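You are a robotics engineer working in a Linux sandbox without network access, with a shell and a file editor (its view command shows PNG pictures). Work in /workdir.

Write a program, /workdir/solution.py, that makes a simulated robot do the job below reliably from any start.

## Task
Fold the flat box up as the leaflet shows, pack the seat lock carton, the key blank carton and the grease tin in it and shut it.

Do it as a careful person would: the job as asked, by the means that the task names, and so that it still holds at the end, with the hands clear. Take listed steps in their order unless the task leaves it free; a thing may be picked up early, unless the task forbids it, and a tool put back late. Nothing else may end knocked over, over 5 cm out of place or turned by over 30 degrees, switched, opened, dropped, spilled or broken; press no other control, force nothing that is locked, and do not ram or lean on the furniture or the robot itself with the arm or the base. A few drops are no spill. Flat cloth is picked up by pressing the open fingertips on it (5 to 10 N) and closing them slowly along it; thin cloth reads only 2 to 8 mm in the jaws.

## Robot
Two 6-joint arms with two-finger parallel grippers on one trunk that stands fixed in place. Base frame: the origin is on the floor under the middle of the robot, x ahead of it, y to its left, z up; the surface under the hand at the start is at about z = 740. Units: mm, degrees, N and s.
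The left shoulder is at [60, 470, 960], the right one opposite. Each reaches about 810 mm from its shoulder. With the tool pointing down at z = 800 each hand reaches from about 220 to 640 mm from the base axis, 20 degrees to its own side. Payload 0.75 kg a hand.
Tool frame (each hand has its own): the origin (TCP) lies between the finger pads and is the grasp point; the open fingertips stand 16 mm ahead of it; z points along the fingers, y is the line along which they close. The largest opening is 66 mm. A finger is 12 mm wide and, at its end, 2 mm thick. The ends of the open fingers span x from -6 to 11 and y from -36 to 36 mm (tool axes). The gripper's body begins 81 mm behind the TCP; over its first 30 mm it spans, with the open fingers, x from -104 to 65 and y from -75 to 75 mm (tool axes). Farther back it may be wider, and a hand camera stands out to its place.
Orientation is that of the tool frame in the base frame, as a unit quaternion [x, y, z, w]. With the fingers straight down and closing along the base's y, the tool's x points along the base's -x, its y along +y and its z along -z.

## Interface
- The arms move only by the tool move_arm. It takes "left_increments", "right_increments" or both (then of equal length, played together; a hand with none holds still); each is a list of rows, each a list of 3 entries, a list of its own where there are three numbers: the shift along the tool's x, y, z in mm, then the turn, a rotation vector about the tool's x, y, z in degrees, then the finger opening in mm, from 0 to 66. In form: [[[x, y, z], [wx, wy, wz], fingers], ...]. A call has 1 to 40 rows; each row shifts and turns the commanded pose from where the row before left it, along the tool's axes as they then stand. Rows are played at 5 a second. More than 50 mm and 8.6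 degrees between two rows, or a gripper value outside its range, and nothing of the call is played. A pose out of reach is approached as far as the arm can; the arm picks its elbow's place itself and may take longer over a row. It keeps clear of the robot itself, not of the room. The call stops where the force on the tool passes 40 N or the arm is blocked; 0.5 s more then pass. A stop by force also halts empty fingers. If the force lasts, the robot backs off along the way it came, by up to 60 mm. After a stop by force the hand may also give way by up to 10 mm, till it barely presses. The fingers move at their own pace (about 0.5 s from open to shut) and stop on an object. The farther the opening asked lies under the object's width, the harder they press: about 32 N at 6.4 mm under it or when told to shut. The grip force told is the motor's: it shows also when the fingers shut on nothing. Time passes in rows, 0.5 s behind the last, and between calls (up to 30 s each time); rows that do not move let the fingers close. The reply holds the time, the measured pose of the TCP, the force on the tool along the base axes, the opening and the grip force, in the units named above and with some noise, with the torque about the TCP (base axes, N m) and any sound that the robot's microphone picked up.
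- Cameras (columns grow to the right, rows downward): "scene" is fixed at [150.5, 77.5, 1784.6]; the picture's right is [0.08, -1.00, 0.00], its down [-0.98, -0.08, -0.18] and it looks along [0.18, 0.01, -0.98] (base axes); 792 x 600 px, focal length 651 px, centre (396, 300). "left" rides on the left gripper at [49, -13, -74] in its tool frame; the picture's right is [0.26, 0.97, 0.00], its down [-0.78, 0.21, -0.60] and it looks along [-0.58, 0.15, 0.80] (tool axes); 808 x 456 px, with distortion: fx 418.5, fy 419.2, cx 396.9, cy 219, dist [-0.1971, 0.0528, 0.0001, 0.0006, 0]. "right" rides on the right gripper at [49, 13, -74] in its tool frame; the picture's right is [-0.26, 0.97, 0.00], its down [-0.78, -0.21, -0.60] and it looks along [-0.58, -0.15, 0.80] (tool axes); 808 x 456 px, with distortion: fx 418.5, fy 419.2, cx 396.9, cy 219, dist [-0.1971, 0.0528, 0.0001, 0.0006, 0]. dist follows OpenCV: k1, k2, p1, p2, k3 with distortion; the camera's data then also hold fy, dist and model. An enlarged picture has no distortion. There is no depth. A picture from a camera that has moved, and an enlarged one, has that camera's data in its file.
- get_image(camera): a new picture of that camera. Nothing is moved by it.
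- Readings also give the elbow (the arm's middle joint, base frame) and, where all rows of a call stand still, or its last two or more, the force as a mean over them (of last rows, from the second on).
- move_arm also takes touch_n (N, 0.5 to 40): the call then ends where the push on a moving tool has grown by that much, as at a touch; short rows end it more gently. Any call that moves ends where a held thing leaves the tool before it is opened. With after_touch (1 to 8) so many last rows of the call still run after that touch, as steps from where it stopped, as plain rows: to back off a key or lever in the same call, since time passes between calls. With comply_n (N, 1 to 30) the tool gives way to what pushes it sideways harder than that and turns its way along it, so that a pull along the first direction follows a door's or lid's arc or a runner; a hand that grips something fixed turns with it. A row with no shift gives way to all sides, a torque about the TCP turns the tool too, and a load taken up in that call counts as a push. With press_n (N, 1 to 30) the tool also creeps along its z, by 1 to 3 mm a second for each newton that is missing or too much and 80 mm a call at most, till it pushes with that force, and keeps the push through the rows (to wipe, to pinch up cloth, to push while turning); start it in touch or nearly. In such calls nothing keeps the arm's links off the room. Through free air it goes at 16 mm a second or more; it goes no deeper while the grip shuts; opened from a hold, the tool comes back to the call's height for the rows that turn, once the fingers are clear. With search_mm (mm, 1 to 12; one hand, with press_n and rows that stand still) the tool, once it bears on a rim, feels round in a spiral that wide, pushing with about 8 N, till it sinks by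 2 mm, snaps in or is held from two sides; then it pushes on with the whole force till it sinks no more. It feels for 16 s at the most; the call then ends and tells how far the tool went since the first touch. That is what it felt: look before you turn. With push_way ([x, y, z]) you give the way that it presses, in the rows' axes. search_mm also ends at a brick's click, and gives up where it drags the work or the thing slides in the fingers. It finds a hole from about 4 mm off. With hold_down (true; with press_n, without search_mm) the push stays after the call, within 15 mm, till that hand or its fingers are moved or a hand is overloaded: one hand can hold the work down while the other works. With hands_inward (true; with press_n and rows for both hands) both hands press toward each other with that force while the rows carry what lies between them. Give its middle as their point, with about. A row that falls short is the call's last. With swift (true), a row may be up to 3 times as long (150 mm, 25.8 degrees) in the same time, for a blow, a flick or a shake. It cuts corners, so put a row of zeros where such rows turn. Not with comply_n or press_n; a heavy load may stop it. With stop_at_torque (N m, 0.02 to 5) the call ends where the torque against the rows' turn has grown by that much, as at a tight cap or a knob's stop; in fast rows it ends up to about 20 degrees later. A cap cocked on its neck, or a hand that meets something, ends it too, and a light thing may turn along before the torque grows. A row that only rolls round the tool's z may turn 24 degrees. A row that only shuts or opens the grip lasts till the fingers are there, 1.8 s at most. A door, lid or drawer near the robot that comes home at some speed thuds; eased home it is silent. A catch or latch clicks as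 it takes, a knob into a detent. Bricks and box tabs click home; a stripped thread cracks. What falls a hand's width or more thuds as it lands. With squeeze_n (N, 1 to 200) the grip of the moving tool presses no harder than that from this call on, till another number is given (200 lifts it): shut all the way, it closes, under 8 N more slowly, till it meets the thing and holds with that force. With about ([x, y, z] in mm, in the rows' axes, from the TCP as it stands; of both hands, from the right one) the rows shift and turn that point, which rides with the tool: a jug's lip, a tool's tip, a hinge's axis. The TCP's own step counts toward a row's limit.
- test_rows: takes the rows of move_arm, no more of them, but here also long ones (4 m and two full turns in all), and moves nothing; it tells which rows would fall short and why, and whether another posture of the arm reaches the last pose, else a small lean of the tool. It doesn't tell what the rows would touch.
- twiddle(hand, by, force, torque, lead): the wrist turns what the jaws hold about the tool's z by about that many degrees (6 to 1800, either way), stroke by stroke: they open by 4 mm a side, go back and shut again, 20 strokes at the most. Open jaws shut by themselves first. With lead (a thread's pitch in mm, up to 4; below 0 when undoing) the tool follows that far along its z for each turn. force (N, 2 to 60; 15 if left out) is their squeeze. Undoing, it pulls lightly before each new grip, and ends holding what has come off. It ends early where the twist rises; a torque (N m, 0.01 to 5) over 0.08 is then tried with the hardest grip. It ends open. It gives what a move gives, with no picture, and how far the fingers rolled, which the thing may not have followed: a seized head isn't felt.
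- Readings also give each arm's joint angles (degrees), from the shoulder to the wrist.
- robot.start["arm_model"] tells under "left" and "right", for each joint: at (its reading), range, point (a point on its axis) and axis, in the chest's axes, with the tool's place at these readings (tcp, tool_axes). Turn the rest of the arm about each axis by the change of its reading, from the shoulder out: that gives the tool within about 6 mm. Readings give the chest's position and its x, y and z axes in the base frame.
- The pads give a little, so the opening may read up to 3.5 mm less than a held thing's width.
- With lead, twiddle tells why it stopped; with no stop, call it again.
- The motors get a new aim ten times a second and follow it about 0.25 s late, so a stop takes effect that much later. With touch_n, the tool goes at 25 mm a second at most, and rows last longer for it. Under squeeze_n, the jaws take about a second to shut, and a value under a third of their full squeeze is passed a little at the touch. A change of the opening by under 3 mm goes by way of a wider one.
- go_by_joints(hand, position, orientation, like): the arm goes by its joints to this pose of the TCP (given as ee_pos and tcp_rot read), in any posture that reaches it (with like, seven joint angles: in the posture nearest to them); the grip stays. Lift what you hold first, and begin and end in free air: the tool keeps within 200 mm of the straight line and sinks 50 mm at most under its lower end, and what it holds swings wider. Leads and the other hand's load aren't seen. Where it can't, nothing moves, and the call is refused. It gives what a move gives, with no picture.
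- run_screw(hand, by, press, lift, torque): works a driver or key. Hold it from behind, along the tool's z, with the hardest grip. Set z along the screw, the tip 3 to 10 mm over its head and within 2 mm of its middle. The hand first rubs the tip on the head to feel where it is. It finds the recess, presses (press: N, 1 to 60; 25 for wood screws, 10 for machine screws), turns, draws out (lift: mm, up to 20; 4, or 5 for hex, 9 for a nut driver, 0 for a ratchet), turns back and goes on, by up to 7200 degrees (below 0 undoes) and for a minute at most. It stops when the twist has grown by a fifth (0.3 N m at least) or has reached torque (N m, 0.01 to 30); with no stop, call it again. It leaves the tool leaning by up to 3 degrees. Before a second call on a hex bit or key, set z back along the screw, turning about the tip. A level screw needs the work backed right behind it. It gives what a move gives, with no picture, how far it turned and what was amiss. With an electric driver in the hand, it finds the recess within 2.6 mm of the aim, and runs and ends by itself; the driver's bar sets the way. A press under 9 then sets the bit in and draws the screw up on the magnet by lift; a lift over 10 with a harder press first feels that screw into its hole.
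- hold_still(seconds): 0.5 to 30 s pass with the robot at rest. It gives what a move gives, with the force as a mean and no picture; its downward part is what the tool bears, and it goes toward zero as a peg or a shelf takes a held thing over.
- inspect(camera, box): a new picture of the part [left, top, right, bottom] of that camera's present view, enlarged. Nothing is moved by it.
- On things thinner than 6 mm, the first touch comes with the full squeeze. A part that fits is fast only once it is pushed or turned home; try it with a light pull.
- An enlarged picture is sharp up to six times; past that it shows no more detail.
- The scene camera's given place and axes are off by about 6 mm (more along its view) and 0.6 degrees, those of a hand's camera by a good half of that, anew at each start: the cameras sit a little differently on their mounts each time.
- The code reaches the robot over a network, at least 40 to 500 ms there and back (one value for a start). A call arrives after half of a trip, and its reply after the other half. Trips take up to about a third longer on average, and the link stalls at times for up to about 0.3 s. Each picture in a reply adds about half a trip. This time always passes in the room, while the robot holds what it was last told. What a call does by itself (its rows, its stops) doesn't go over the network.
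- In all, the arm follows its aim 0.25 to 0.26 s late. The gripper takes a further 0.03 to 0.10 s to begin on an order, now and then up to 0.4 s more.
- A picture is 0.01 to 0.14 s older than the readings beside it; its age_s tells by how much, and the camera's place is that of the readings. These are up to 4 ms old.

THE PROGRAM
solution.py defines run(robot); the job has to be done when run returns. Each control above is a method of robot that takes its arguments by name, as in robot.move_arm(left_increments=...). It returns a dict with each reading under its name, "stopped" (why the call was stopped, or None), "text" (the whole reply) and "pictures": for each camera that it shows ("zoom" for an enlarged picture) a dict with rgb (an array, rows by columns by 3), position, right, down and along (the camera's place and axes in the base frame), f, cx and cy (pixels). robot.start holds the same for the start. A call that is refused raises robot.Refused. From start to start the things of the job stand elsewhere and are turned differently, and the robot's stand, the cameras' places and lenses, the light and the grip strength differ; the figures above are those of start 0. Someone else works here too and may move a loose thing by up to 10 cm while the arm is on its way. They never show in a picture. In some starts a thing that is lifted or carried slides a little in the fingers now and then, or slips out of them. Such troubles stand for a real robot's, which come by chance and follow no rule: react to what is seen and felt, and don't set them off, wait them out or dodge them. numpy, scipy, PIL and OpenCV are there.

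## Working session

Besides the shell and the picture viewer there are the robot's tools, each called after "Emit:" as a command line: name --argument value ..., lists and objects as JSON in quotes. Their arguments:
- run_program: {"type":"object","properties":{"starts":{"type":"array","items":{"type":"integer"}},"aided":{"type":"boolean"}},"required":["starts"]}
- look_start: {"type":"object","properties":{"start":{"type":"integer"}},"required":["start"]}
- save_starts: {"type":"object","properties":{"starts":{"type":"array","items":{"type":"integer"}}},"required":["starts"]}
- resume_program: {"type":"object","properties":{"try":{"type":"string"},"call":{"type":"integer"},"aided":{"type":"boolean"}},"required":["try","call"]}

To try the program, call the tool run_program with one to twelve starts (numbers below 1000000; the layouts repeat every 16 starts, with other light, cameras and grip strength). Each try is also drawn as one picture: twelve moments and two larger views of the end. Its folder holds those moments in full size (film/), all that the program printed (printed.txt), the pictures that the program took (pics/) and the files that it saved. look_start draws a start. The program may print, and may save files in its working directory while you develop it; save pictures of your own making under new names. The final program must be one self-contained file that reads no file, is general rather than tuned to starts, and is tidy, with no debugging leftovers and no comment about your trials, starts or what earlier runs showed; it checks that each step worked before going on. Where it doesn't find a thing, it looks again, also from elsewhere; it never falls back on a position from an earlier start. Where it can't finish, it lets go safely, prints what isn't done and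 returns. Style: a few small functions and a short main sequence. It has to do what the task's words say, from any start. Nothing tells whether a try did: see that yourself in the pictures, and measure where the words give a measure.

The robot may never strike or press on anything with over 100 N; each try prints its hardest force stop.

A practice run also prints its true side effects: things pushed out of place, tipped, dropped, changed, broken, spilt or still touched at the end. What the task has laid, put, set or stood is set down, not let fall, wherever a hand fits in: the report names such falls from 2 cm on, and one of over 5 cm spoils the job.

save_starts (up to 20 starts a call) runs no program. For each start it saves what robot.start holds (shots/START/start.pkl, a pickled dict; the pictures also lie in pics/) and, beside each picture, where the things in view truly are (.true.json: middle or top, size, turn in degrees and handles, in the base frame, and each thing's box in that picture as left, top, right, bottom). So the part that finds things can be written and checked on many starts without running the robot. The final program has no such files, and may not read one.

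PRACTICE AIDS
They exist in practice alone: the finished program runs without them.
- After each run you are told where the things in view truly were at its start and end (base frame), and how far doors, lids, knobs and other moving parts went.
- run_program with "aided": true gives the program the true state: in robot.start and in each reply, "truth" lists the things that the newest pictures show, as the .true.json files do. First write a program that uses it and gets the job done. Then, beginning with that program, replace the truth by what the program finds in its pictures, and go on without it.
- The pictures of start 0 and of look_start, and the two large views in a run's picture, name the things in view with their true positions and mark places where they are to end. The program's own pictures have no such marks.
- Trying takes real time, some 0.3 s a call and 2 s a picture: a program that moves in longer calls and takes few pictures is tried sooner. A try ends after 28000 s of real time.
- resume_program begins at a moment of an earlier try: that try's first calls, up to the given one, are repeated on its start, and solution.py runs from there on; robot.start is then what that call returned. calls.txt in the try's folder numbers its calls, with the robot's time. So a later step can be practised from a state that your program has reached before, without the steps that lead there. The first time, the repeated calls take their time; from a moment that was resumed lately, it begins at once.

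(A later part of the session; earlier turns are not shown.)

Emit:
run_program --starts '[212,213,214,215,216,217,218,219,220,221,222,223]'

```text
start 212: the program ran to its end; ended at 1124 s after 572 calls; force stops 0; side effects: none; picture: runs/087_start212/film.png
truly, at the start (base frame, mm): flat box middle [469.0, 28.0, 741.0], turned 172.0 degrees; seat lock carton middle [511.0, -390.0, 751.0], turned 124.0 degrees; flat box inside top [469.0, 27.0, 743.0], turned 172.0 degrees; key blank carton middle [296.0, -505.0, 749.0], turned -92.0 degrees; grease tin middle [436.0, 266.0, 750.0], turned 140.0 degrees; flat box right front ear middle [378.0, 137.0, 741.0], turned to -0.0 degrees (shut 90.0, open 0.0); flat box right side middle [365.0, 43.0, 741.0], turned to -0.0 degrees (shut 90.0, open 0.0); flat box front wall middle [482.0, 120.0, 741.0], turned to -0.0 degrees (shut 90.0, open 0.0); flat box wall top middle [486.0, 147.0, 741.0], turned to -0.0 degrees (shut 90.0, open 0.0); flat box inner wall middle [489.0, 173.0, 741.0], turned to 0.0 degrees (shut 90.0, open 0.0); flat box right back ear middle [352.0, -48.0, 741.0], turned to 0.0 degrees (shut 90.0, open 0.0); flat box back wall middle [456.0, -64.0, 741.0], turned to -0.0 degrees (shut 90.0, open 0.0); flat box left front ear middle [586.0, 108.0, 741.0], turned to -0.0 degrees (shut 90.0, open 0.0); flat box left side middle [573.0, 14.0, 741.0], turned to -0.0 degrees (shut 90.0, open 0.0); flat box left back ear middle [560.0, -78.0, 741.0], turned to 0.0 degrees (shut 90.0, open 0.0); flat box right lid wing middle [350.0, -140.0, 741.0], turned to 0.0 degrees (shut 90.0, open 0.0)
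truly, at the end (base frame, mm): flat box middle [386.0, 122.0, 741.0], turned -180.0 degrees; flat box inside top [386.0, 121.0, 743.0], turned -180.0 degrees; flat box wall top middle [386.0, 188.0, 789.0], turned to 90.6 degrees (shut 90.0, open 0.0)
truly, parts that move: flat box right front ear turns from 90 (shut) to 0 (open) degrees: -0 at the start, -6.4 to 143.1 on the way, 89.6 at the end; flat box right side turns from 90 (shut) to 0 (open) degrees: -0 at the start, -0 to 138.3 on the way, 89.5 at the end; flat box front wall turns from 90 (shut) to 0 (open) degrees: -0 at the start, -0 to 97.4 on the way, 89.4 at the end; flat box wall top turns from 90 (shut) to 0 (open) degrees: -0 at the start, -0 to 105.1 on the way, 90.6 at the end; flat box inner wall turns from 90 (shut) to 0 (open) degrees: 0 at the start, 0 to 101.2 on the way, 88.6 at the end; flat box right back ear turns from 90 (shut) to 0 (open) degrees: 0 at the start, -6.4 to 172 on the way, 89.6 at the end; flat box back wall turns from 90 (shut) to 0 (open) degrees: -0 at the start, -0.7 to 90.5 on the way, 90 at the end; flat box left front ear turns from 90 (shut) to 0 (open) degrees: -0 at the start, -1.1 to 142.1 on the way, 89.6 at the end
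The box is folded, packed and shut.

start 213: the program ran to its end; ended at 1037 s after 571 calls; force stops 0; side effects: none; picture: runs/087_start213/film.png
truly, at the start (base frame, mm): flat box middle [475.0, 20.0, 741.0], turned -14.0 degrees; seat lock carton middle [442.0, -217.0, 751.0], turned -175.0 degrees; flat box inside top [475.0, 22.0, 743.0], turned -14.0 degrees; key blank carton middle [463.0, -324.0, 749.0], turned -7.0 degrees; grease tin middle [669.0, 398.0, 750.0], turned 157.0 degrees; flat box inner wall middle [439.0, -122.0, 741.0], turned to 0.0 degrees (shut 90.0, open 0.0); flat box wall top middle [445.0, -96.0, 741.0], turned to -0.0 degrees (shut 90.0, open 0.0); flat box front wall middle [452.0, -70.0, 741.0], turned to -0.0 degrees (shut 90.0, open 0.0); flat box left front ear middle [350.0, -46.0, 741.0], turned to -0.0 degrees (shut 90.0, open 0.0); flat box left back ear middle [395.0, 135.0, 741.0], turned to 0.0 degrees (shut 90.0, open 0.0); flat box right front ear middle [553.0, -98.0, 741.0], turned to -0.0 degrees (shut 90.0, open 0.0); flat box left lid wing middle [428.0, 221.0, 741.0], turned to 0.0 degrees (shut 90.0, open 0.0); flat box left side middle [373.0, 46.0, 741.0], turned to -0.0 degrees (shut 90.0, open 0.0); flat box back wall middle [497.0, 110.0, 741.0], turned to -0.0 degrees (shut 90.0, open 0.0); flat box lid middle [519.0, 195.0, 741.0], turned to -0.0 degrees (shut 90.0, open 0.0); flat box right side middle [577.0, -6.0, 741.0], turned to -0.0 degrees (shut 90.0, open 0.0)
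truly, at the end (base frame, mm): flat box middle [393.0, -118.0, 741.0], turned 0.0 degrees; flat box inside top [393.0, -117.0, 743.0], turned 0.0 degrees; flat box wall top middle [393.0, -184.0, 788.0], turned to 91.1 degrees (shut 90.0, open 0.0)
truly, parts that move: flat box inner wall turns from 90 (shut) to 0 (open) degrees: 0 at the start, 0 to 106.9 on the way, 88 at the end; flat box wall top turns from 90 (shut) to 0 (open) degrees: -0 at the start, -0 to 111 on the way, 91.1 at the end; flat box front wall turns from 90 (shut) to 0 (open) degrees: -0 at the start, -0.1 to 98 on the way, 89.4 at the end; flat box left front ear turns from 90 (shut) to 0 (open) degrees: -0 at the start, -7.6 to 142.1 on the way, 89.6 at the end; flat box left back ear turns from 90 (shut) to 0 (open) degrees: 0 at the start, -7.6 to 172 on the way, 89.9 at the end; flat box right front ear turns from 90 (shut) to 0 (open) degrees: -0 at the start, -0.1 to 139.8 on the way, 89.6 at the end; flat box left lid wing turns from 90 (shut) to 0 (open) degrees: 0 at the start, -0.4 to 172 on the way, 91.7 at the end; flat box left side turns from 90 (shut) to 0 (open) degrees: -0 at the start, -0.2 to 139.2 on the way, 89.6 at the end
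Packing: missed the seat lock carton
The box is folded, packed and shut.

start 214: the program ran to its end; ended at 1223 s after 570 calls; force stops 0; side effects: none; picture: runs/087_start214/film.png
truly, at the start (base frame, mm): flat box middle [356.0, 26.0, 741.0], turned -11.0 degrees; seat lock carton middle [364.0, -203.0, 751.0], turned 169.0 degrees; flat box inside top [357.0, 27.0, 743.0], turned -11.0 degrees; key blank carton middle [348.0, -367.0, 749.0], turned -113.0 degrees; grease tin middle [467.0, 358.0, 750.0], turned 173.0 degrees; flat box left back ear middle [271.0, 136.0, 741.0], turned to 0.0 degrees (shut 90.0, open 0.0); flat box back wall middle [374.0, 117.0, 741.0], turned to -0.0 degrees (shut 90.0, open 0.0); flat box left lid wing middle [299.0, 224.0, 741.0], turned to 0.0 degrees (shut 90.0, open 0.0); flat box lid middle [391.0, 203.0, 741.0], turned to 0.0 degrees (shut 90.0, open 0.0); flat box left side middle [253.0, 46.0, 741.0], turned to -0.0 degrees (shut 90.0, open 0.0); flat box right back ear middle [477.0, 96.0, 741.0], turned to 0.0 degrees (shut 90.0, open 0.0); flat box lid flap middle [407.0, 284.0, 741.0], turned to 0.0 degrees (shut 90.0, open 0.0); flat box right lid wing middle [485.0, 187.0, 741.0], turned to 0.0 degrees (shut 90.0, open 0.0); flat box inner wall middle [328.0, -118.0, 741.0], turned to 0.0 degrees (shut 90.0, open 0.0); flat box right side middle [460.0, 5.0, 741.0], turned to -0.0 degrees (shut 90.0, open 0.0); flat box right front ear middle [441.0, -88.0, 741.0], turned to -0.0 degrees (shut 90.0, open 0.0)
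truly, at the end (base frame, mm): flat box middle [383.0, -123.0, 741.0], turned 1.0 degrees; flat box wall top middle [384.0, -189.0, 789.0], turned to 90.6 degrees (shut 90.0, open 0.0)
truly, parts that move: flat box left back ear turns from 90 (shut) to 0 (open) degrees: 0 at the start, -4.5 to 172 on the way, 92 at the end; flat box back wall turns from 90 (shut) to 0 (open) degrees: -0 at the start, -0.6 to 90.7 on the way, 87.7 at the end; flat box left lid wing turns from 90 (shut) to 0 (open) degrees: 0 at the start, 0 to 172 on the way, 92.4 at the end; flat box lid turns from 90 (shut) to 0 (open) degrees: 0 at the start, -0.8 to 93.1 on the way, 93.1 at the end; flat box left side turns from 90 (shut) to 0 (open) degrees: -0 at the start, -0 to 137.3 on the way, 89.7 at the end; flat box right back ear turns from 90 (shut) to 0 (open) degrees: 0 at the start, -1.4 to 172 on the way, 92 at the end; flat box lid flap turns from 90 (shut) to 0 (open) degrees: 0 at the start, 0 to 120.3 on the way, 86.6 at the end; flat box right lid wing turns from 90 (shut) to 0 (open) degrees: 0 at the start, 0 to 172 on the way, 92.3 at the end
The box is folded, packed and shut.

start 215: the program ran to its end; ended at 249 s after 154 calls; force stops 0; side effects: none; picture: runs/087_start215/film.png
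truly, at the start (base frame, mm): flat box middle [390.0, -153.0, 741.0], turned -3.0 degrees; seat lock carton middle [603.0, -414.0, 751.0], turned -55.0 degrees; flat box inside top [390.0, -152.0, 743.0], turned -3.0 degrees; key blank carton middle [385.0, -519.0, 749.0], turned 137.0 degrees; grease tin middle [312.0, 196.0, 750.0], turned -135.0 degrees; flat box left back ear middle [289.0, -57.0, 741.0], turned to 0.0 degrees (shut 90.0, open 0.0); flat box left lid wing middle [303.0, 34.0, 741.0], turned to 0.0 degrees (shut 90.0, open 0.0); flat box back wall middle [394.0, -61.0, 741.0], turned to -0.0 degrees (shut 90.0, open 0.0); flat box lid middle [398.0, 27.0, 741.0], turned to 0.0 degrees (shut 90.0, open 0.0); flat box left side middle [285.0, -149.0, 741.0], turned to -0.0 degrees (shut 90.0, open 0.0); flat box lid flap middle [401.0, 109.0, 741.0], turned to 0.0 degrees (shut 90.0, open 0.0); flat box right lid wing middle [492.0, 25.0, 741.0], turned to 0.0 degrees (shut 90.0, open 0.0); flat box right back ear middle [499.0, -66.0, 741.0], turned to 0.0 degrees (shut 90.0, open 0.0); flat box left front ear middle [281.0, -244.0, 741.0], turned to -0.0 degrees (shut 90.0, open 0.0); flat box front wall middle [386.0, -246.0, 741.0], turned to -0.0 degrees (shut 90.0, open 0.0); flat box right side middle [495.0, -158.0, 741.0], turned to -0.0 degrees (shut 90.0, open 0.0)
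truly, at the end (base frame, mm): flat box middle [390.0, -153.0, 741.0], turned -3.0 degrees; seat lock carton middle [603.0, -414.0, 751.0], turned -55.0 degrees; flat box inside top [390.0, -152.0, 743.0], turned -3.0 degrees; key blank carton middle [385.0, -519.0, 749.0], turned 137.0 degrees; grease tin middle [352.0, 197.0, 762.0], turned 177.0 degrees; flat box left front ear middle [281.0, -244.0, 741.0], turned to -0.0 degrees (shut 90.0, open 0.0); flat box inner wall middle [383.0, -299.0, 741.0], turned to 0.0 degrees (shut 90.0, open 0.0); flat box wall top middle [385.0, -273.0, 741.0], turned to -0.0 degrees (shut 90.0, open 0.0); flat box front wall middle [386.0, -246.0, 741.0], turned to -0.0 degrees (shut 90.0, open 0.0); flat box left side middle [285.0, -149.0, 741.0], turned to -0.0 degrees (shut 90.0, open 0.0); flat box right front ear middle [491.0, -253.0, 741.0], turned to -0.0 degrees (shut 90.0, open 0.0); flat box lid flap middle [401.0, 109.0, 741.0], turned to 0.0 degrees (shut 90.0, open 0.0); flat box left back ear middle [289.0, -57.0, 741.0], turned to 0.0 degrees (shut 90.0, open 0.0); flat box right side middle [495.0, -158.0, 741.0], turned to -0.0 degrees (shut 90.0, open 0.0); flat box back wall middle [394.0, -61.0, 741.0], turned to -0.0 degrees (shut 90.0, open 0.0); flat box left lid wing middle [303.0, 34.0, 741.0], turned to 0.0 degrees (shut 90.0, open 0.0)
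truly, parts that move: flat box left back ear turns from 90 (shut) to 0 (open) degrees: 0 at the start, 0 to 0 on the way, 0 at the end; flat box left lid wing turns from 90 (shut) to 0 (open) degrees: 0 at the start, 0 to 0 on the way, 0 at the end; flat box back wall turns from 90 (shut) to 0 (open) degrees: -0 at the start, -0 to -0 on the way, -0 at the end; flat box lid turns from 90 (shut) to 0 (open) degrees: 0 at the start, 0 to 0 on the way, 0 at the end; flat box left side turns from 90 (shut) to 0 (open) degrees: -0 at the start, -0 to -0 on the way, -0 at the end; flat box lid flap turns from 90 (shut) to 0 (open) degrees: 0 at the start, 0 to 0 on the way, 0 at the end; flat box right lid wing turns from 90 (shut) to 0 (open) degrees: 0 at the start, 0 to 0 on the way, 0 at the end; flat box right back ear turns from 90 (shut) to 0 (open) degrees: 0 at the start, 0 to 0 on the way, 0 at the end
Putting the grease tin aside: stopped in row 8 (left hand): the held thing left the tool; the commanded pose is now the measured one
Putting the grease tin aside: the grease tin is gone
Putting the grease tin aside: the grease tin is gone
Putting the grease tin aside: the grease tin is gone
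Putting the grease tin aside: the grease tin is gone
Putting the grease tin aside: the grease tin is gone
Putting the grease tin aside: the grease tin is gone
Putting the grease tin aside: the grease tin is gone
Not done (no room could be made for the box): the box is not folded, the seat lock carton is not packed, the key blank carton is not packed, the grease tin is not packed, the lid is not shut

start 216: the program ran to its end; ended at 959 s after 593 calls; force stops 0; side effects: none; picture: runs/087_start216/film.png
truly, at the start (base frame, mm): flat box middle [412.0, -1.0, 741.0], turned 19.0 degrees; seat lock carton middle [446.0, -297.0, 751.0], turned -119.0 degrees; flat box inside top [411.0, 0.0, 743.0], turned 19.0 degrees; key blank carton middle [338.0, -325.0, 749.0], turned 176.0 degrees; grease tin middle [439.0, 394.0, 750.0], turned -37.0 degrees; flat box left front ear middle [344.0, -126.0, 741.0], turned to -0.0 degrees (shut 90.0, open 0.0); flat box back wall middle [381.0, 86.0, 741.0], turned to -0.0 degrees (shut 90.0, open 0.0); flat box lid middle [352.0, 169.0, 741.0], turned to 0.0 degrees (shut 90.0, open 0.0); flat box left lid wing middle [261.0, 140.0, 741.0], turned to 0.0 degrees (shut 90.0, open 0.0); flat box left back ear middle [282.0, 51.0, 741.0], turned to 0.0 degrees (shut 90.0, open 0.0); flat box left side middle [312.0, -36.0, 741.0], turned to -0.0 degrees (shut 90.0, open 0.0); flat box wall top middle [451.0, -114.0, 741.0], turned to -0.0 degrees (shut 90.0, open 0.0); flat box front wall middle [442.0, -89.0, 741.0], turned to -0.0 degrees (shut 90.0, open 0.0); flat box inner wall middle [460.0, -139.0, 741.0], turned to 0.0 degrees (shut 90.0, open 0.0); flat box lid flap middle [324.0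, 247.0, 741.0], turned to 0.0 degrees (shut 90.0, open 0.0); flat box right lid wing middle [440.0, 203.0, 741.0], turned to 0.0 degrees (shut 90.0, open 0.0)
truly, at the end (base frame, mm): flat box middle [393.0, -123.0, 741.0], turned 0.0 degrees; flat box wall top middle [393.0, -189.0, 789.0], turned to 89.3 degrees (shut 90.0, open 0.0)
truly, parts that move: flat box left front ear turns from 90 (shut) to 0 (open) degrees: -0 at the start, -6.2 to 140 on the way, 89.6 at the end; flat box back wall turns from 90 (shut) to 0 (open) degrees: -0 at the start, -0.6 to 90.6 on the way, 87.3 at the end; flat box lid turns from 90 (shut) to 0 (open) degrees: 0 at the start, -0.8 to 92.8 on the way, 92.8 at the end; flat box left lid wing turns from 90 (shut) to 0 (open) degrees: 0 at the start, 0 to 172 on the way, 89.8 at the end; flat box left back ear turns from 90 (shut) to 0 (open) degrees: 0 at the start, -6.2 to 172 on the way, 89.7 at the end; flat box left side turns from 90 (shut) to 0 (open) degrees: -0 at the start, -0 to 138.3 on the way, 89.6 at the end; flat box wall top turns from 90 (shut) to 0 (open) degrees: -0 at the start, -0 to 108.3 on the way, 89.3 at the end; flat box front wall turns from 90 (shut) to 0 (open) degrees: -0 at the start, -0 to 96.6 on the way, 89.4 at the end
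The box is folded, packed and shut.

start 217: the program ran to its end; ended at 921 s after 542 calls; force stops 0; side effects: none; picture: runs/087_start217/film.png
truly, at the start (base frame, mm): flat box middle [440.0, -122.0, 741.0], turned 13.0 degrees; seat lock carton middle [590.0, -270.0, 751.0], turned -80.0 degrees; flat box inside top [439.0, -121.0, 743.0], turned 13.0 degrees; key blank carton middle [385.0, -378.0, 749.0], turned -115.0 degrees; grease tin middle [398.0, 342.0, 750.0], turned -51.0 degrees; flat box left lid wing middle [307.0, 35.0, 741.0], turned to 0.0 degrees (shut 90.0, open 0.0); flat box lid middle [400.0, 53.0, 741.0], turned to -0.0 degrees (shut 90.0, open 0.0); flat box left back ear middle [317.0, -56.0, 741.0], turned to 0.0 degrees (shut 90.0, open 0.0); flat box back wall middle [419.0, -32.0, 741.0], turned to -0.0 degrees (shut 90.0, open 0.0); flat box inner wall middle [472.0, -265.0, 741.0], turned to 0.0 degrees (shut 90.0, open 0.0); flat box lid flap middle [382.0, 134.0, 741.0], turned to 0.0 degrees (shut 90.0, open 0.0); flat box wall top middle [466.0, -239.0, 741.0], turned to -0.0 degrees (shut 90.0, open 0.0); flat box right lid wing middle [492.0, 77.0, 741.0], turned to 0.0 degrees (shut 90.0, open 0.0); flat box front wall middle [460.0, -213.0, 741.0], turned to -0.0 degrees (shut 90.0, open 0.0); flat box left front ear middle [358.0, -238.0, 741.0], turned to -0.0 degrees (shut 90.0, open 0.0); flat box left side middle [337.0, -146.0, 741.0], turned to -0.0 degrees (shut 90.0, open 0.0)
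truly, at the end (base frame, mm): flat box middle [385.0, -121.0, 741.0], turned 1.0 degrees; flat box inside top [385.0, -119.0, 743.0], turned 1.0 degrees; flat box wall top middle [386.0, -187.0, 789.0], turned to 89.3 degrees (shut 90.0, open 0.0)
truly, parts that move: flat box left lid wing turns from 90 (shut) to 0 (open) degrees: 0 at the start, 0 to 172 on the way, 90.9 at the end; flat box lid turns from 90 (shut) to 0 (open) degrees: -0 at the start, -0.7 to 92 on the way, 91.7 at the end; flat box left back ear turns from 90 (shut) to 0 (open) degrees: 0 at the start, -11.2 to 172 on the way, 90.8 at the end; flat box back wall turns from 90 (shut) to 0 (open) degrees: -0 at the start, -0.9 to 90.6 on the way, 87.4 at the end; flat box inner wall turns from 90 (shut) to 0 (open) degrees: 0 at the start, 0 to 99.6 on the way, 89.8 at the end; flat box lid flap turns from 90 (shut) to 0 (open) degrees: 0 at the start, 0 to 125 on the way, 87.8 at the end; flat box wall top turns from 90 (shut) to 0 (open) degrees: -0 at the start, -0 to 105.2 on the way, 89.3 at the end; flat box right lid wing turns from 90 (shut) to 0 (open) degrees: 0 at the start, 0 to 172 on the way, 90.9 at the end
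The box is folded, packed and shut.

start 218: the program ran to its end; ended at 1002 s after 570 calls; force stops 0; side effects: none; picture: runs/087_start218/film.png
truly, at the start (base frame, mm): flat box middle [403.0, 30.0, 741.0], turned -173.0 degrees; seat lock carton middle [513.0, -290.0, 751.0], turned 165.0 degrees; flat box inside top [403.0, 28.0, 743.0], turned -173.0 degrees; key blank carton middle [325.0, -299.0, 749.0], turned -147.0 degrees; grease tin middle [362.0, 345.0, 750.0], turned -97.0 degrees; flat box right front ear middle [287.0, 112.0, 741.0], turned to -0.0 degrees (shut 90.0, open 0.0); flat box wall top middle [389.0, 149.0, 741.0], turned to -0.0 degrees (shut 90.0, open 0.0); flat box front wall middle [392.0, 122.0, 741.0], turned to -0.0 degrees (shut 90.0, open 0.0); flat box inner wall middle [385.0, 175.0, 741.0], turned to 0.0 degrees (shut 90.0, open 0.0); flat box right side middle [298.0, 17.0, 741.0], turned to 0.0 degrees (shut 90.0, open 0.0); flat box right lid wing middle [331.0, -163.0, 741.0], turned to 0.0 degrees (shut 90.0, open 0.0); flat box left front ear middle [496.0, 137.0, 741.0], turned to -0.0 degrees (shut 90.0, open 0.0); flat box lid flap middle [435.0, -231.0, 741.0], turned to 0.0 degrees (shut 90.0, open 0.0); flat box lid middle [425.0, -149.0, 741.0], turned to -0.0 degrees (shut 90.0, open 0.0); flat box left side middle [507.0, 43.0, 741.0], turned to -0.0 degrees (shut 90.0, open 0.0); flat box right back ear middle [310.0, -74.0, 741.0], turned to 0.0 degrees (shut 90.0, open 0.0)
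truly, at the end (base frame, mm): flat box middle [381.0, 120.0, 741.0], turned 179.0 degrees; flat box inside top [381.0, 119.0, 743.0], turned 179.0 degrees; flat box wall top middle [383.0, 186.0, 788.0], turned to 90.8 degrees (shut 90.0, open 0.0)
truly, parts that move: flat box right front ear turns from 90 (shut) to 0 (open) degrees: -0 at the start, -7 to 145.1 on the way, 89.6 at the end; flat box wall top turns from 90 (shut) to 0 (open) degrees: -0 at the start, -0 to 110.4 on the way, 90.8 at the end; flat box front wall turns from 90 (shut) to 0 (open) degrees: -0 at the start, -0 to 97.9 on the way, 89.4 at the end; flat box inner wall turns from 90 (shut) to 0 (open) degrees: 0 at the start, 0 to 105.6 on the way, 88.4 at the end; flat box right side turns from 90 (shut) to 0 (open) degrees: 0 at the start, 0 to 138.7 on the way, 89.6 at the end; flat box right lid wing turns from 90 (shut) to 0 (open) degrees: 0 at the start, 0 to 172 on the way, 91.5 at the end; flat box left front ear turns from 90 (shut) to 0 (open) degrees: -0 at the start, -0.5 to 142.9 on the way, 89.6 at the end; flat box lid flap turns from 90 (shut) to 0 (open) degrees: 0 at the start, 0 to 118.6 on the way, 87.1 at the end
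The box is folded, packed and shut.

start 219: the program ran to its end; ended at 1221 s after 632 calls; force stops 0; side effects: none; picture: runs/087_start219/film.png
truly, at the start (base frame, mm): flat box middle [363.0, -42.0, 741.0], turned -4.0 degrees; seat lock carton middle [333.0, -263.0, 751.0], turned 119.0 degrees; flat box inside top [363.0, -40.0, 743.0], turned -4.0 degrees; key blank carton middle [495.0, -399.0, 749.0], turned 104.0 degrees; grease tin middle [576.0, 225.0, 750.0], turned -76.0 degrees; flat box left back ear middle [265.0, 57.0, 741.0], turned to 0.0 degrees (shut 90.0, open 0.0); flat box inner wall middle [353.0, -188.0, 741.0], turned to 0.0 degrees (shut 90.0, open 0.0); flat box left lid wing middle [282.0, 147.0, 741.0], turned to 0.0 degrees (shut 90.0, open 0.0); flat box back wall middle [370.0, 50.0, 741.0], turned to -0.0 degrees (shut 90.0, open 0.0); flat box left side middle [258.0, -34.0, 741.0], turned to -0.0 degrees (shut 90.0, open 0.0); flat box wall top middle [355.0, -161.0, 741.0], turned to -0.0 degrees (shut 90.0, open 0.0); flat box lid middle [376.0, 138.0, 741.0], turned to -0.0 degrees (shut 90.0, open 0.0); flat box right front ear middle [461.0, -144.0, 741.0], turned to -0.0 degrees (shut 90.0, open 0.0); flat box front wall middle [356.0, -135.0, 741.0], turned to -0.0 degrees (shut 90.0, open 0.0); flat box lid flap middle [382.0, 220.0, 741.0], turned to 0.0 degrees (shut 90.0, open 0.0); flat box left front ear middle [252.0, -129.0, 741.0], turned to -0.0 degrees (shut 90.0, open 0.0)
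truly, at the end (base frame, mm): flat box middle [387.0, -120.0, 741.0], turned 0.0 degrees; flat box wall top middle [387.0, -186.0, 789.0], turned to 89.5 degrees (shut 90.0, open 0.0)
truly, parts that move: flat box left back ear turns from 90 (shut) to 0 (open) degrees: 0 at the start, -9 to 172 on the way, 89.5 at the end; flat box inner wall turns from 90 (shut) to 0 (open) degrees: 0 at the start, 0 to 110.2 on the way, 89.6 at the end; flat box left lid wing turns from 90 (shut) to 0 (open) degrees: 0 at the start, 0 to 172 on the way, 92.2 at the end; flat box back wall turns from 90 (shut) to 0 (open) degrees: -0 at the start, -0.7 to 90.5 on the way, 87.2 at the end; flat box left side turns from 90 (shut) to 0 (open) degrees: -0 at the start, -0 to 139.7 on the way, 89.9 at the end; flat box wall top turns from 90 (shut) to 0 (open) degrees: -0 at the start, -0 to 108.2 on the way, 89.5 at the end; flat box lid turns from 90 (shut) to 0 (open) degrees: -0 at the start, -1 to 92.1 on the way, 91.8 at the end; flat box right front ear turns from 90 (shut) to 0 (open) degrees: -0 at the start, -0 to 143 on the way, 89.6 at the end
The box is folded, packed and shut.

start 220: the program ran to its end; ended at 890 s after 542 calls; force stops 0; side effects: none; picture: runs/087_start220/film.png
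truly, at the start (base frame, mm): flat box middle [467.0, -63.0, 741.0], turned 9.0 degrees; seat lock carton middle [446.0, -380.0, 751.0], turned -7.0 degrees; flat box inside top [467.0, -62.0, 743.0], turned 9.0 degrees; key blank carton middle [333.0, -281.0, 749.0], turned 53.0 degrees; grease tin middle [630.0, 242.0, 750.0], turned 174.0 degrees; flat box left lid wing middle [345.0, 103.0, 741.0], turned to 0.0 degrees (shut 90.0, open 0.0); flat box left front ear middle [378.0, -173.0, 741.0], turned to -0.0 degrees (shut 90.0, open 0.0); flat box left back ear middle [349.0, 11.0, 741.0], turned to 0.0 degrees (shut 90.0, open 0.0); flat box inner wall middle [490.0, -208.0, 741.0], turned to 0.0 degrees (shut 90.0, open 0.0); flat box lid middle [439.0, 115.0, 741.0], turned to -0.0 degrees (shut 90.0, open 0.0); flat box wall top middle [486.0, -182.0, 741.0], turned to -0.0 degrees (shut 90.0, open 0.0); flat box back wall middle [453.0, 28.0, 741.0], turned to -0.0 degrees (shut 90.0, open 0.0); flat box front wall middle [482.0, -155.0, 741.0], turned to -0.0 degrees (shut 90.0, open 0.0); flat box lid flap middle [427.0, 197.0, 741.0], turned to 0.0 degrees (shut 90.0, open 0.0); flat box left side middle [364.0, -80.0, 741.0], turned to -0.0 degrees (shut 90.0, open 0.0); flat box right lid wing middle [532.0, 132.0, 741.0], turned to 0.0 degrees (shut 90.0, open 0.0)
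truly, at the end (base frame, mm): flat box middle [388.0, -116.0, 741.0], turned 1.0 degrees; flat box inside top [388.0, -114.0, 743.0], turned 1.0 degrees; flat box wall top middle [389.0, -182.0, 788.0], turned to 91.4 degrees (shut 90.0, open 0.0)
truly, parts that move: flat box left lid wing turns from 90 (shut) to 0 (open) degrees: 0 at the start, 0 to 172 on the way, 91.1 at the end; flat box left front ear turns from 90 (shut) to 0 (open) degrees: -0 at the start, -9.4 to 143.4 on the way, 89.6 at the end; flat box left back ear turns from 90 (shut) to 0 (open) degrees: 0 at the start, -9.4 to 172 on the way, 90.1 at the end; flat box inner wall turns from 90 (shut) to 0 (open) degrees: 0 at the start, 0 to 110.3 on the way, 87.7 at the end; flat box lid turns from 90 (shut) to 0 (open) degrees: -0 at the start, -0.4 to 92.2 on the way, 92.2 at the end; flat box wall top turns from 90 (shut) to 0 (open) degrees: -0 at the start, -0 to 111.7 on the way, 91.4 at the end; flat box back wall turns from 90 (shut) to 0 (open) degrees: -0 at the start, -0.5 to 90.6 on the way, 87.3 at the end; flat box front wall turns from 90 (shut) to 0 (open) degrees: -0 at the start, -0 to 100.4 on the way, 89.4 at the end
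The box is folded, packed and shut.

start 221: the program ran to its end; ended at 890 s after 556 calls; force stops 0; side effects: none; picture: runs/087_start221/film.png
truly, at the start (base frame, mm): flat box middle [487.0, -47.0, 741.0], turned 11.0 degrees; seat lock carton middle [595.0, -293.0, 751.0], turned -62.0 degrees; key blank carton middle [479.0, -296.0, 749.0], turned -114.0 degrees; grease tin middle [583.0, 252.0, 750.0], turned 55.0 degrees; flat box left front ear middle [402.0, -160.0, 741.0], turned to -0.0 degrees (shut 90.0, open 0.0); flat box left back ear middle [366.0, 24.0, 741.0], turned to 0.0 degrees (shut 90.0, open 0.0); flat box left lid wing middle [359.0, 115.0, 741.0], turned to 0.0 degrees (shut 90.0, open 0.0); flat box left side middle [384.0, -67.0, 741.0], turned to -0.0 degrees (shut 90.0, open 0.0); flat box front wall middle [504.0, -138.0, 741.0], turned to -0.0 degrees (shut 90.0, open 0.0); flat box lid middle [453.0, 130.0, 741.0], turned to -0.0 degrees (shut 90.0, open 0.0); flat box back wall middle [469.0, 44.0, 741.0], turned to -0.0 degrees (shut 90.0, open 0.0); flat box wall top middle [510.0, -164.0, 741.0], turned to -0.0 degrees (shut 90.0, open 0.0); flat box inner wall middle [515.0, -190.0, 741.0], turned to 0.0 degrees (shut 90.0, open 0.0); flat box lid flap middle [437.0, 212.0, 741.0], turned to 0.0 degrees (shut 90.0, open 0.0); flat box right lid wing middle [545.0, 151.0, 741.0], turned to 0.0 degrees (shut 90.0, open 0.0); flat box right back ear middle [572.0, 64.0, 741.0], turned to 0.0 degrees (shut 90.0, open 0.0)
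truly, at the end (base frame, mm): flat box middle [385.0, -122.0, 741.0], turned 0.0 degrees; flat box inside top [385.0, -120.0, 743.0], turned 0.0 degrees; flat box wall top middle [385.0, -188.0, 788.0], turned to 91.3 degrees (shut 90.0, open 0.0)
truly, parts that move: flat box left front ear turns from 90 (shut) to 0 (open) degrees: -0 at the start, -8.3 to 141.6 on the way, 89.6 at the end; flat box left back ear turns from 90 (shut) to 0 (open) degrees: 0 at the start, -8.3 to 172 on the way, 89.4 at the end; flat box left lid wing turns from 90 (shut) to 0 (open) degrees: 0 at the start, 0 to 172 on the way, 90.7 at the end; flat box left side turns from 90 (shut) to 0 (open) degrees: -0 at the start, -0 to 139.4 on the way, 89.5 at the end; flat box front wall turns from 90 (shut) to 0 (open) degrees: -0 at the start, -0 to 95.8 on the way, 89.4 at the end; flat box lid turns from 90 (shut) to 0 (open) degrees: -0 at the start, -0.7 to 92.5 on the way, 92.5 at the end; flat box back wall turns from 90 (shut) to 0 (open) degrees: -0 at the start, -0.7 to 90.6 on the way, 87.3 at the end; flat box wall top turns from 90 (shut) to 0 (open) degrees: -0 at the start, -0 to 106.8 on the way, 91.3 at the end
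The box is folded, packed and shut.

start 222: the program ran to its end; ended at 1068 s after 574 calls; force stops 0; side effects: none; picture: runs/087_start222/film.png
truly, at the start (base frame, mm): flat box middle [391.0, 48.0, 741.0], turned 150.0 degrees; seat lock carton middle [327.0, -332.0, 751.0], turned -78.0 degrees; flat box inside top [390.0, 47.0, 743.0], turned 150.0 degrees; key blank carton middle [519.0, -115.0, 749.0], turned -72.0 degrees; grease tin middle [518.0, 287.0, 750.0], turned -100.0 degrees; flat box left lid wing middle [380.0, -158.0, 741.0], turned to 0.0 degrees (shut 90.0, open 0.0); flat box lid middle [299.0, -107.0, 741.0], turned to -0.0 degrees (shut 90.0, open 0.0); flat box left back ear middle [435.0, -84.0, 741.0], turned to 0.0 degrees (shut 90.0, open 0.0); flat box lid flap middle [258.0, -179.0, 741.0], turned to 0.0 degrees (shut 90.0, open 0.0); flat box right front ear middle [348.0, 183.0, 741.0], turned to -0.0 degrees (shut 90.0, open 0.0); flat box right side middle [300.0, 101.0, 741.0], turned to 0.0 degrees (shut 90.0, open 0.0); flat box back wall middle [344.0, -32.0, 741.0], turned to -0.0 degrees (shut 90.0, open 0.0); flat box front wall middle [437.0, 128.0, 741.0], turned to -0.0 degrees (shut 90.0, open 0.0); flat box wall top middle [451.0, 152.0, 741.0], turned to -0.0 degrees (shut 90.0, open 0.0); flat box right back ear middle [253.0, 22.0, 741.0], turned to 0.0 degrees (shut 90.0, open 0.0); flat box right lid wing middle [216.0, -62.0, 741.0], turned to 0.0 degrees (shut 90.0, open 0.0)
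truly, at the end (base frame, mm): flat box middle [384.0, 125.0, 741.0], turned 180.0 degrees; flat box inside top [384.0, 124.0, 743.0], turned 180.0 degrees; flat box wall top middle [384.0, 191.0, 788.0], turned to 94.6 degrees (shut 90.0, open 0.0)
truly, parts that move: flat box left lid wing turns from 90 (shut) to 0 (open) degrees: 0 at the start, 0 to 172 on the way, 91.5 at the end; flat box lid turns from 90 (shut) to 0 (open) degrees: -0 at the start, -0.8 to 93.5 on the way, 93.1 at the end; flat box left back ear turns from 90 (shut) to 0 (open) degrees: 0 at the start, -2.2 to 172 on the way, 90.7 at the end; flat box lid flap turns from 90 (shut) to 0 (open) degrees: 0 at the start, 0 to 138.9 on the way, 86.5 at the end; flat box right front ear turns from 90 (shut) to 0 (open) degrees: -0 at the start, -5.9 to 144 on the way, 89.6 at the end; flat box right side turns from 90 (shut) to 0 (open) degrees: 0 at the start, 0 to 138.2 on the way, 89.7 at the end; flat box back wall turns from 90 (shut) to 0 (open) degrees: -0 at the start, -0.6 to 90.6 on the way, 87.5 at the end; flat box front wall turns from 90 (shut) to 0 (open) degrees: -0 at the start, -0 to 97.7 on the way, 89.4 at the end
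The box is folded, packed and shut.

start 223: the program ran to its end; ended at 1069 s after 542 calls; force stops 0; side effects: none; picture: runs/087_start223/film.png
truly, at the start (base frame, mm): flat box middle [404.0, 43.0, 741.0], turned 9.0 degrees; seat lock carton middle [365.0, -289.0, 751.0], turned -85.0 degrees; flat box inside top [404.0, 44.0, 743.0], turned 9.0 degrees; key blank carton middle [642.0, -293.0, 749.0], turned 166.0 degrees; grease tin middle [339.0, 400.0, 750.0], turned 98.0 degrees; flat box inner wall middle [426.0, -102.0, 741.0], turned to 0.0 degrees (shut 90.0, open 0.0); flat box wall top middle [422.0, -76.0, 741.0], turned to -0.0 degrees (shut 90.0, open 0.0); flat box front wall middle [418.0, -49.0, 741.0], turned to -0.0 degrees (shut 90.0, open 0.0); flat box left back ear middle [287.0, 118.0, 741.0], turned to 0.0 degrees (shut 90.0, open 0.0); flat box left front ear middle [315.0, -67.0, 741.0], turned to -0.0 degrees (shut 90.0, open 0.0); flat box back wall middle [391.0, 135.0, 741.0], turned to -0.0 degrees (shut 90.0, open 0.0); flat box left side middle [300.0, 27.0, 741.0], turned to 0.0 degrees (shut 90.0, open 0.0); flat box right front ear middle [523.0, -35.0, 741.0], turned to -0.0 degrees (shut 90.0, open 0.0); flat box left lid wing middle [283.0, 210.0, 741.0], turned to 0.0 degrees (shut 90.0, open 0.0); flat box lid middle [377.0, 221.0, 741.0], turned to -0.0 degrees (shut 90.0, open 0.0); flat box right back ear middle [494.0, 150.0, 741.0], turned to 0.0 degrees (shut 90.0, open 0.0)
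truly, at the end (base frame, mm): flat box middle [385.0, -121.0, 741.0], turned 1.0 degrees; flat box inside top [385.0, -119.0, 743.0], turned 1.0 degrees; flat box wall top middle [385.0, -187.0, 788.0], turned to 90.7 degrees (shut 90.0, open 0.0)
truly, parts that move: flat box inner wall turns from 90 (shut) to 0 (open) degrees: 0 at the start, -3.2 to 109.4 on the way, 88.4 at the end; flat box wall top turns from 90 (shut) to 0 (open) degrees: -0 at the start, -0 to 108.5 on the way, 90.7 at the end; flat box front wall turns from 90 (shut) to 0 (open) degrees: -0 at the start, -0 to 92.7 on the way, 89.4 at the end; flat box left back ear turns from 90 (shut) to 0 (open) degrees: 0 at the start, -9 to 172 on the way, 89.8 at the end; flat box left front ear turns from 90 (shut) to 0 (open) degrees: -0 at the start, -9 to 141.7 on the way, 89.6 at the end; flat box back wall turns from 90 (shut) to 0 (open) degrees: -0 at the start, -0.6 to 90.6 on the way, 87.3 at the end; flat box left side turns from 90 (shut) to 0 (open) degrees: 0 at the start, 0 to 139.9 on the way, 89.5 at the end; flat box right front ear turns from 90 (shut) to 0 (open) degrees: -0 at the start, -1.1 to 141 on the way, 89.6 at the end
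The box is folded, packed and shut.
```

```bash
cd /workdir
ls runs/087_start215 runs/087_start215/pics | head -80; tail -30 runs/087_start215/calls.txt | cut -c1-220
```

```text
runs/087_start215:
calls.txt
film
film.png
pics
printed.txt
solution.py

runs/087_start215/pics:
000_left.json
000_left.png
000_right.json
000_right.png
000_scene.json
000_scene.png
005_scene.json
005_scene.png
006_zoom.json
006_zoom.png
009_left.json
009_left.png
011_left.json
011_left.png
014_left.json
014_left.png
016_left.json
016_left.png
019_left.json
019_left.png
021_left.json
021_left.png
024_left.json
024_left.png
026_left.json
026_left.png
029_left.json
029_left.png
031_left.json
031_left.png
034_left.json
034_left.png
038_right.json
038_right.png
041_right.json
041_right.png
043_right.json
043_right.png
046_right.json
046_right.png
048_right.json
048_right.png
051_right.json
051_right.png
053_right.json
053_right.png
056_right.json
056_right.png
058_right.json
058_right.png
061_right.json
061_right.png
063_right.json
063_right.png
066_zoom.json
066_zoom.png
067_scene.json
067_scene.png
068_scene.json
068_scene.png
072_left.json
072_left.png
076_left.json
076_left.png
085_zoom.json
085_zoom.png
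086_left.json
086_left.png
087_right.json
087_right.png
089_scene.json
125 206.8 s move_arm
126 208.1 s move_arm
127 212.3 s move_arm
128 212.5 s inspect
129 212.7 s get_image
130 212.9 s get_image
131 216.2 s move_arm
132 216.4 s get_image
133 216.7 s get_image
134 221.8 s move_arm
135 223.2 s move_arm
136 223.4 s get_image
137 224.5 s move_arm
138 225.8 s move_arm
139 230.1 s move_arm
140 230.2 s inspect
141 230.5 s get_image
142 230.7 s get_image
143 234.1 s move_arm
144 234.2 s get_image
145 234.5 s get_image
146 239.6 s move_arm
147 241.1 s move_arm
148 241.2 s get_image
149 242.3 s move_arm
150 243.6 s move_arm
151 247.8 s move_arm
152 248.0 s inspect
153 248.2 s get_image
154 248.4 s get_image
```

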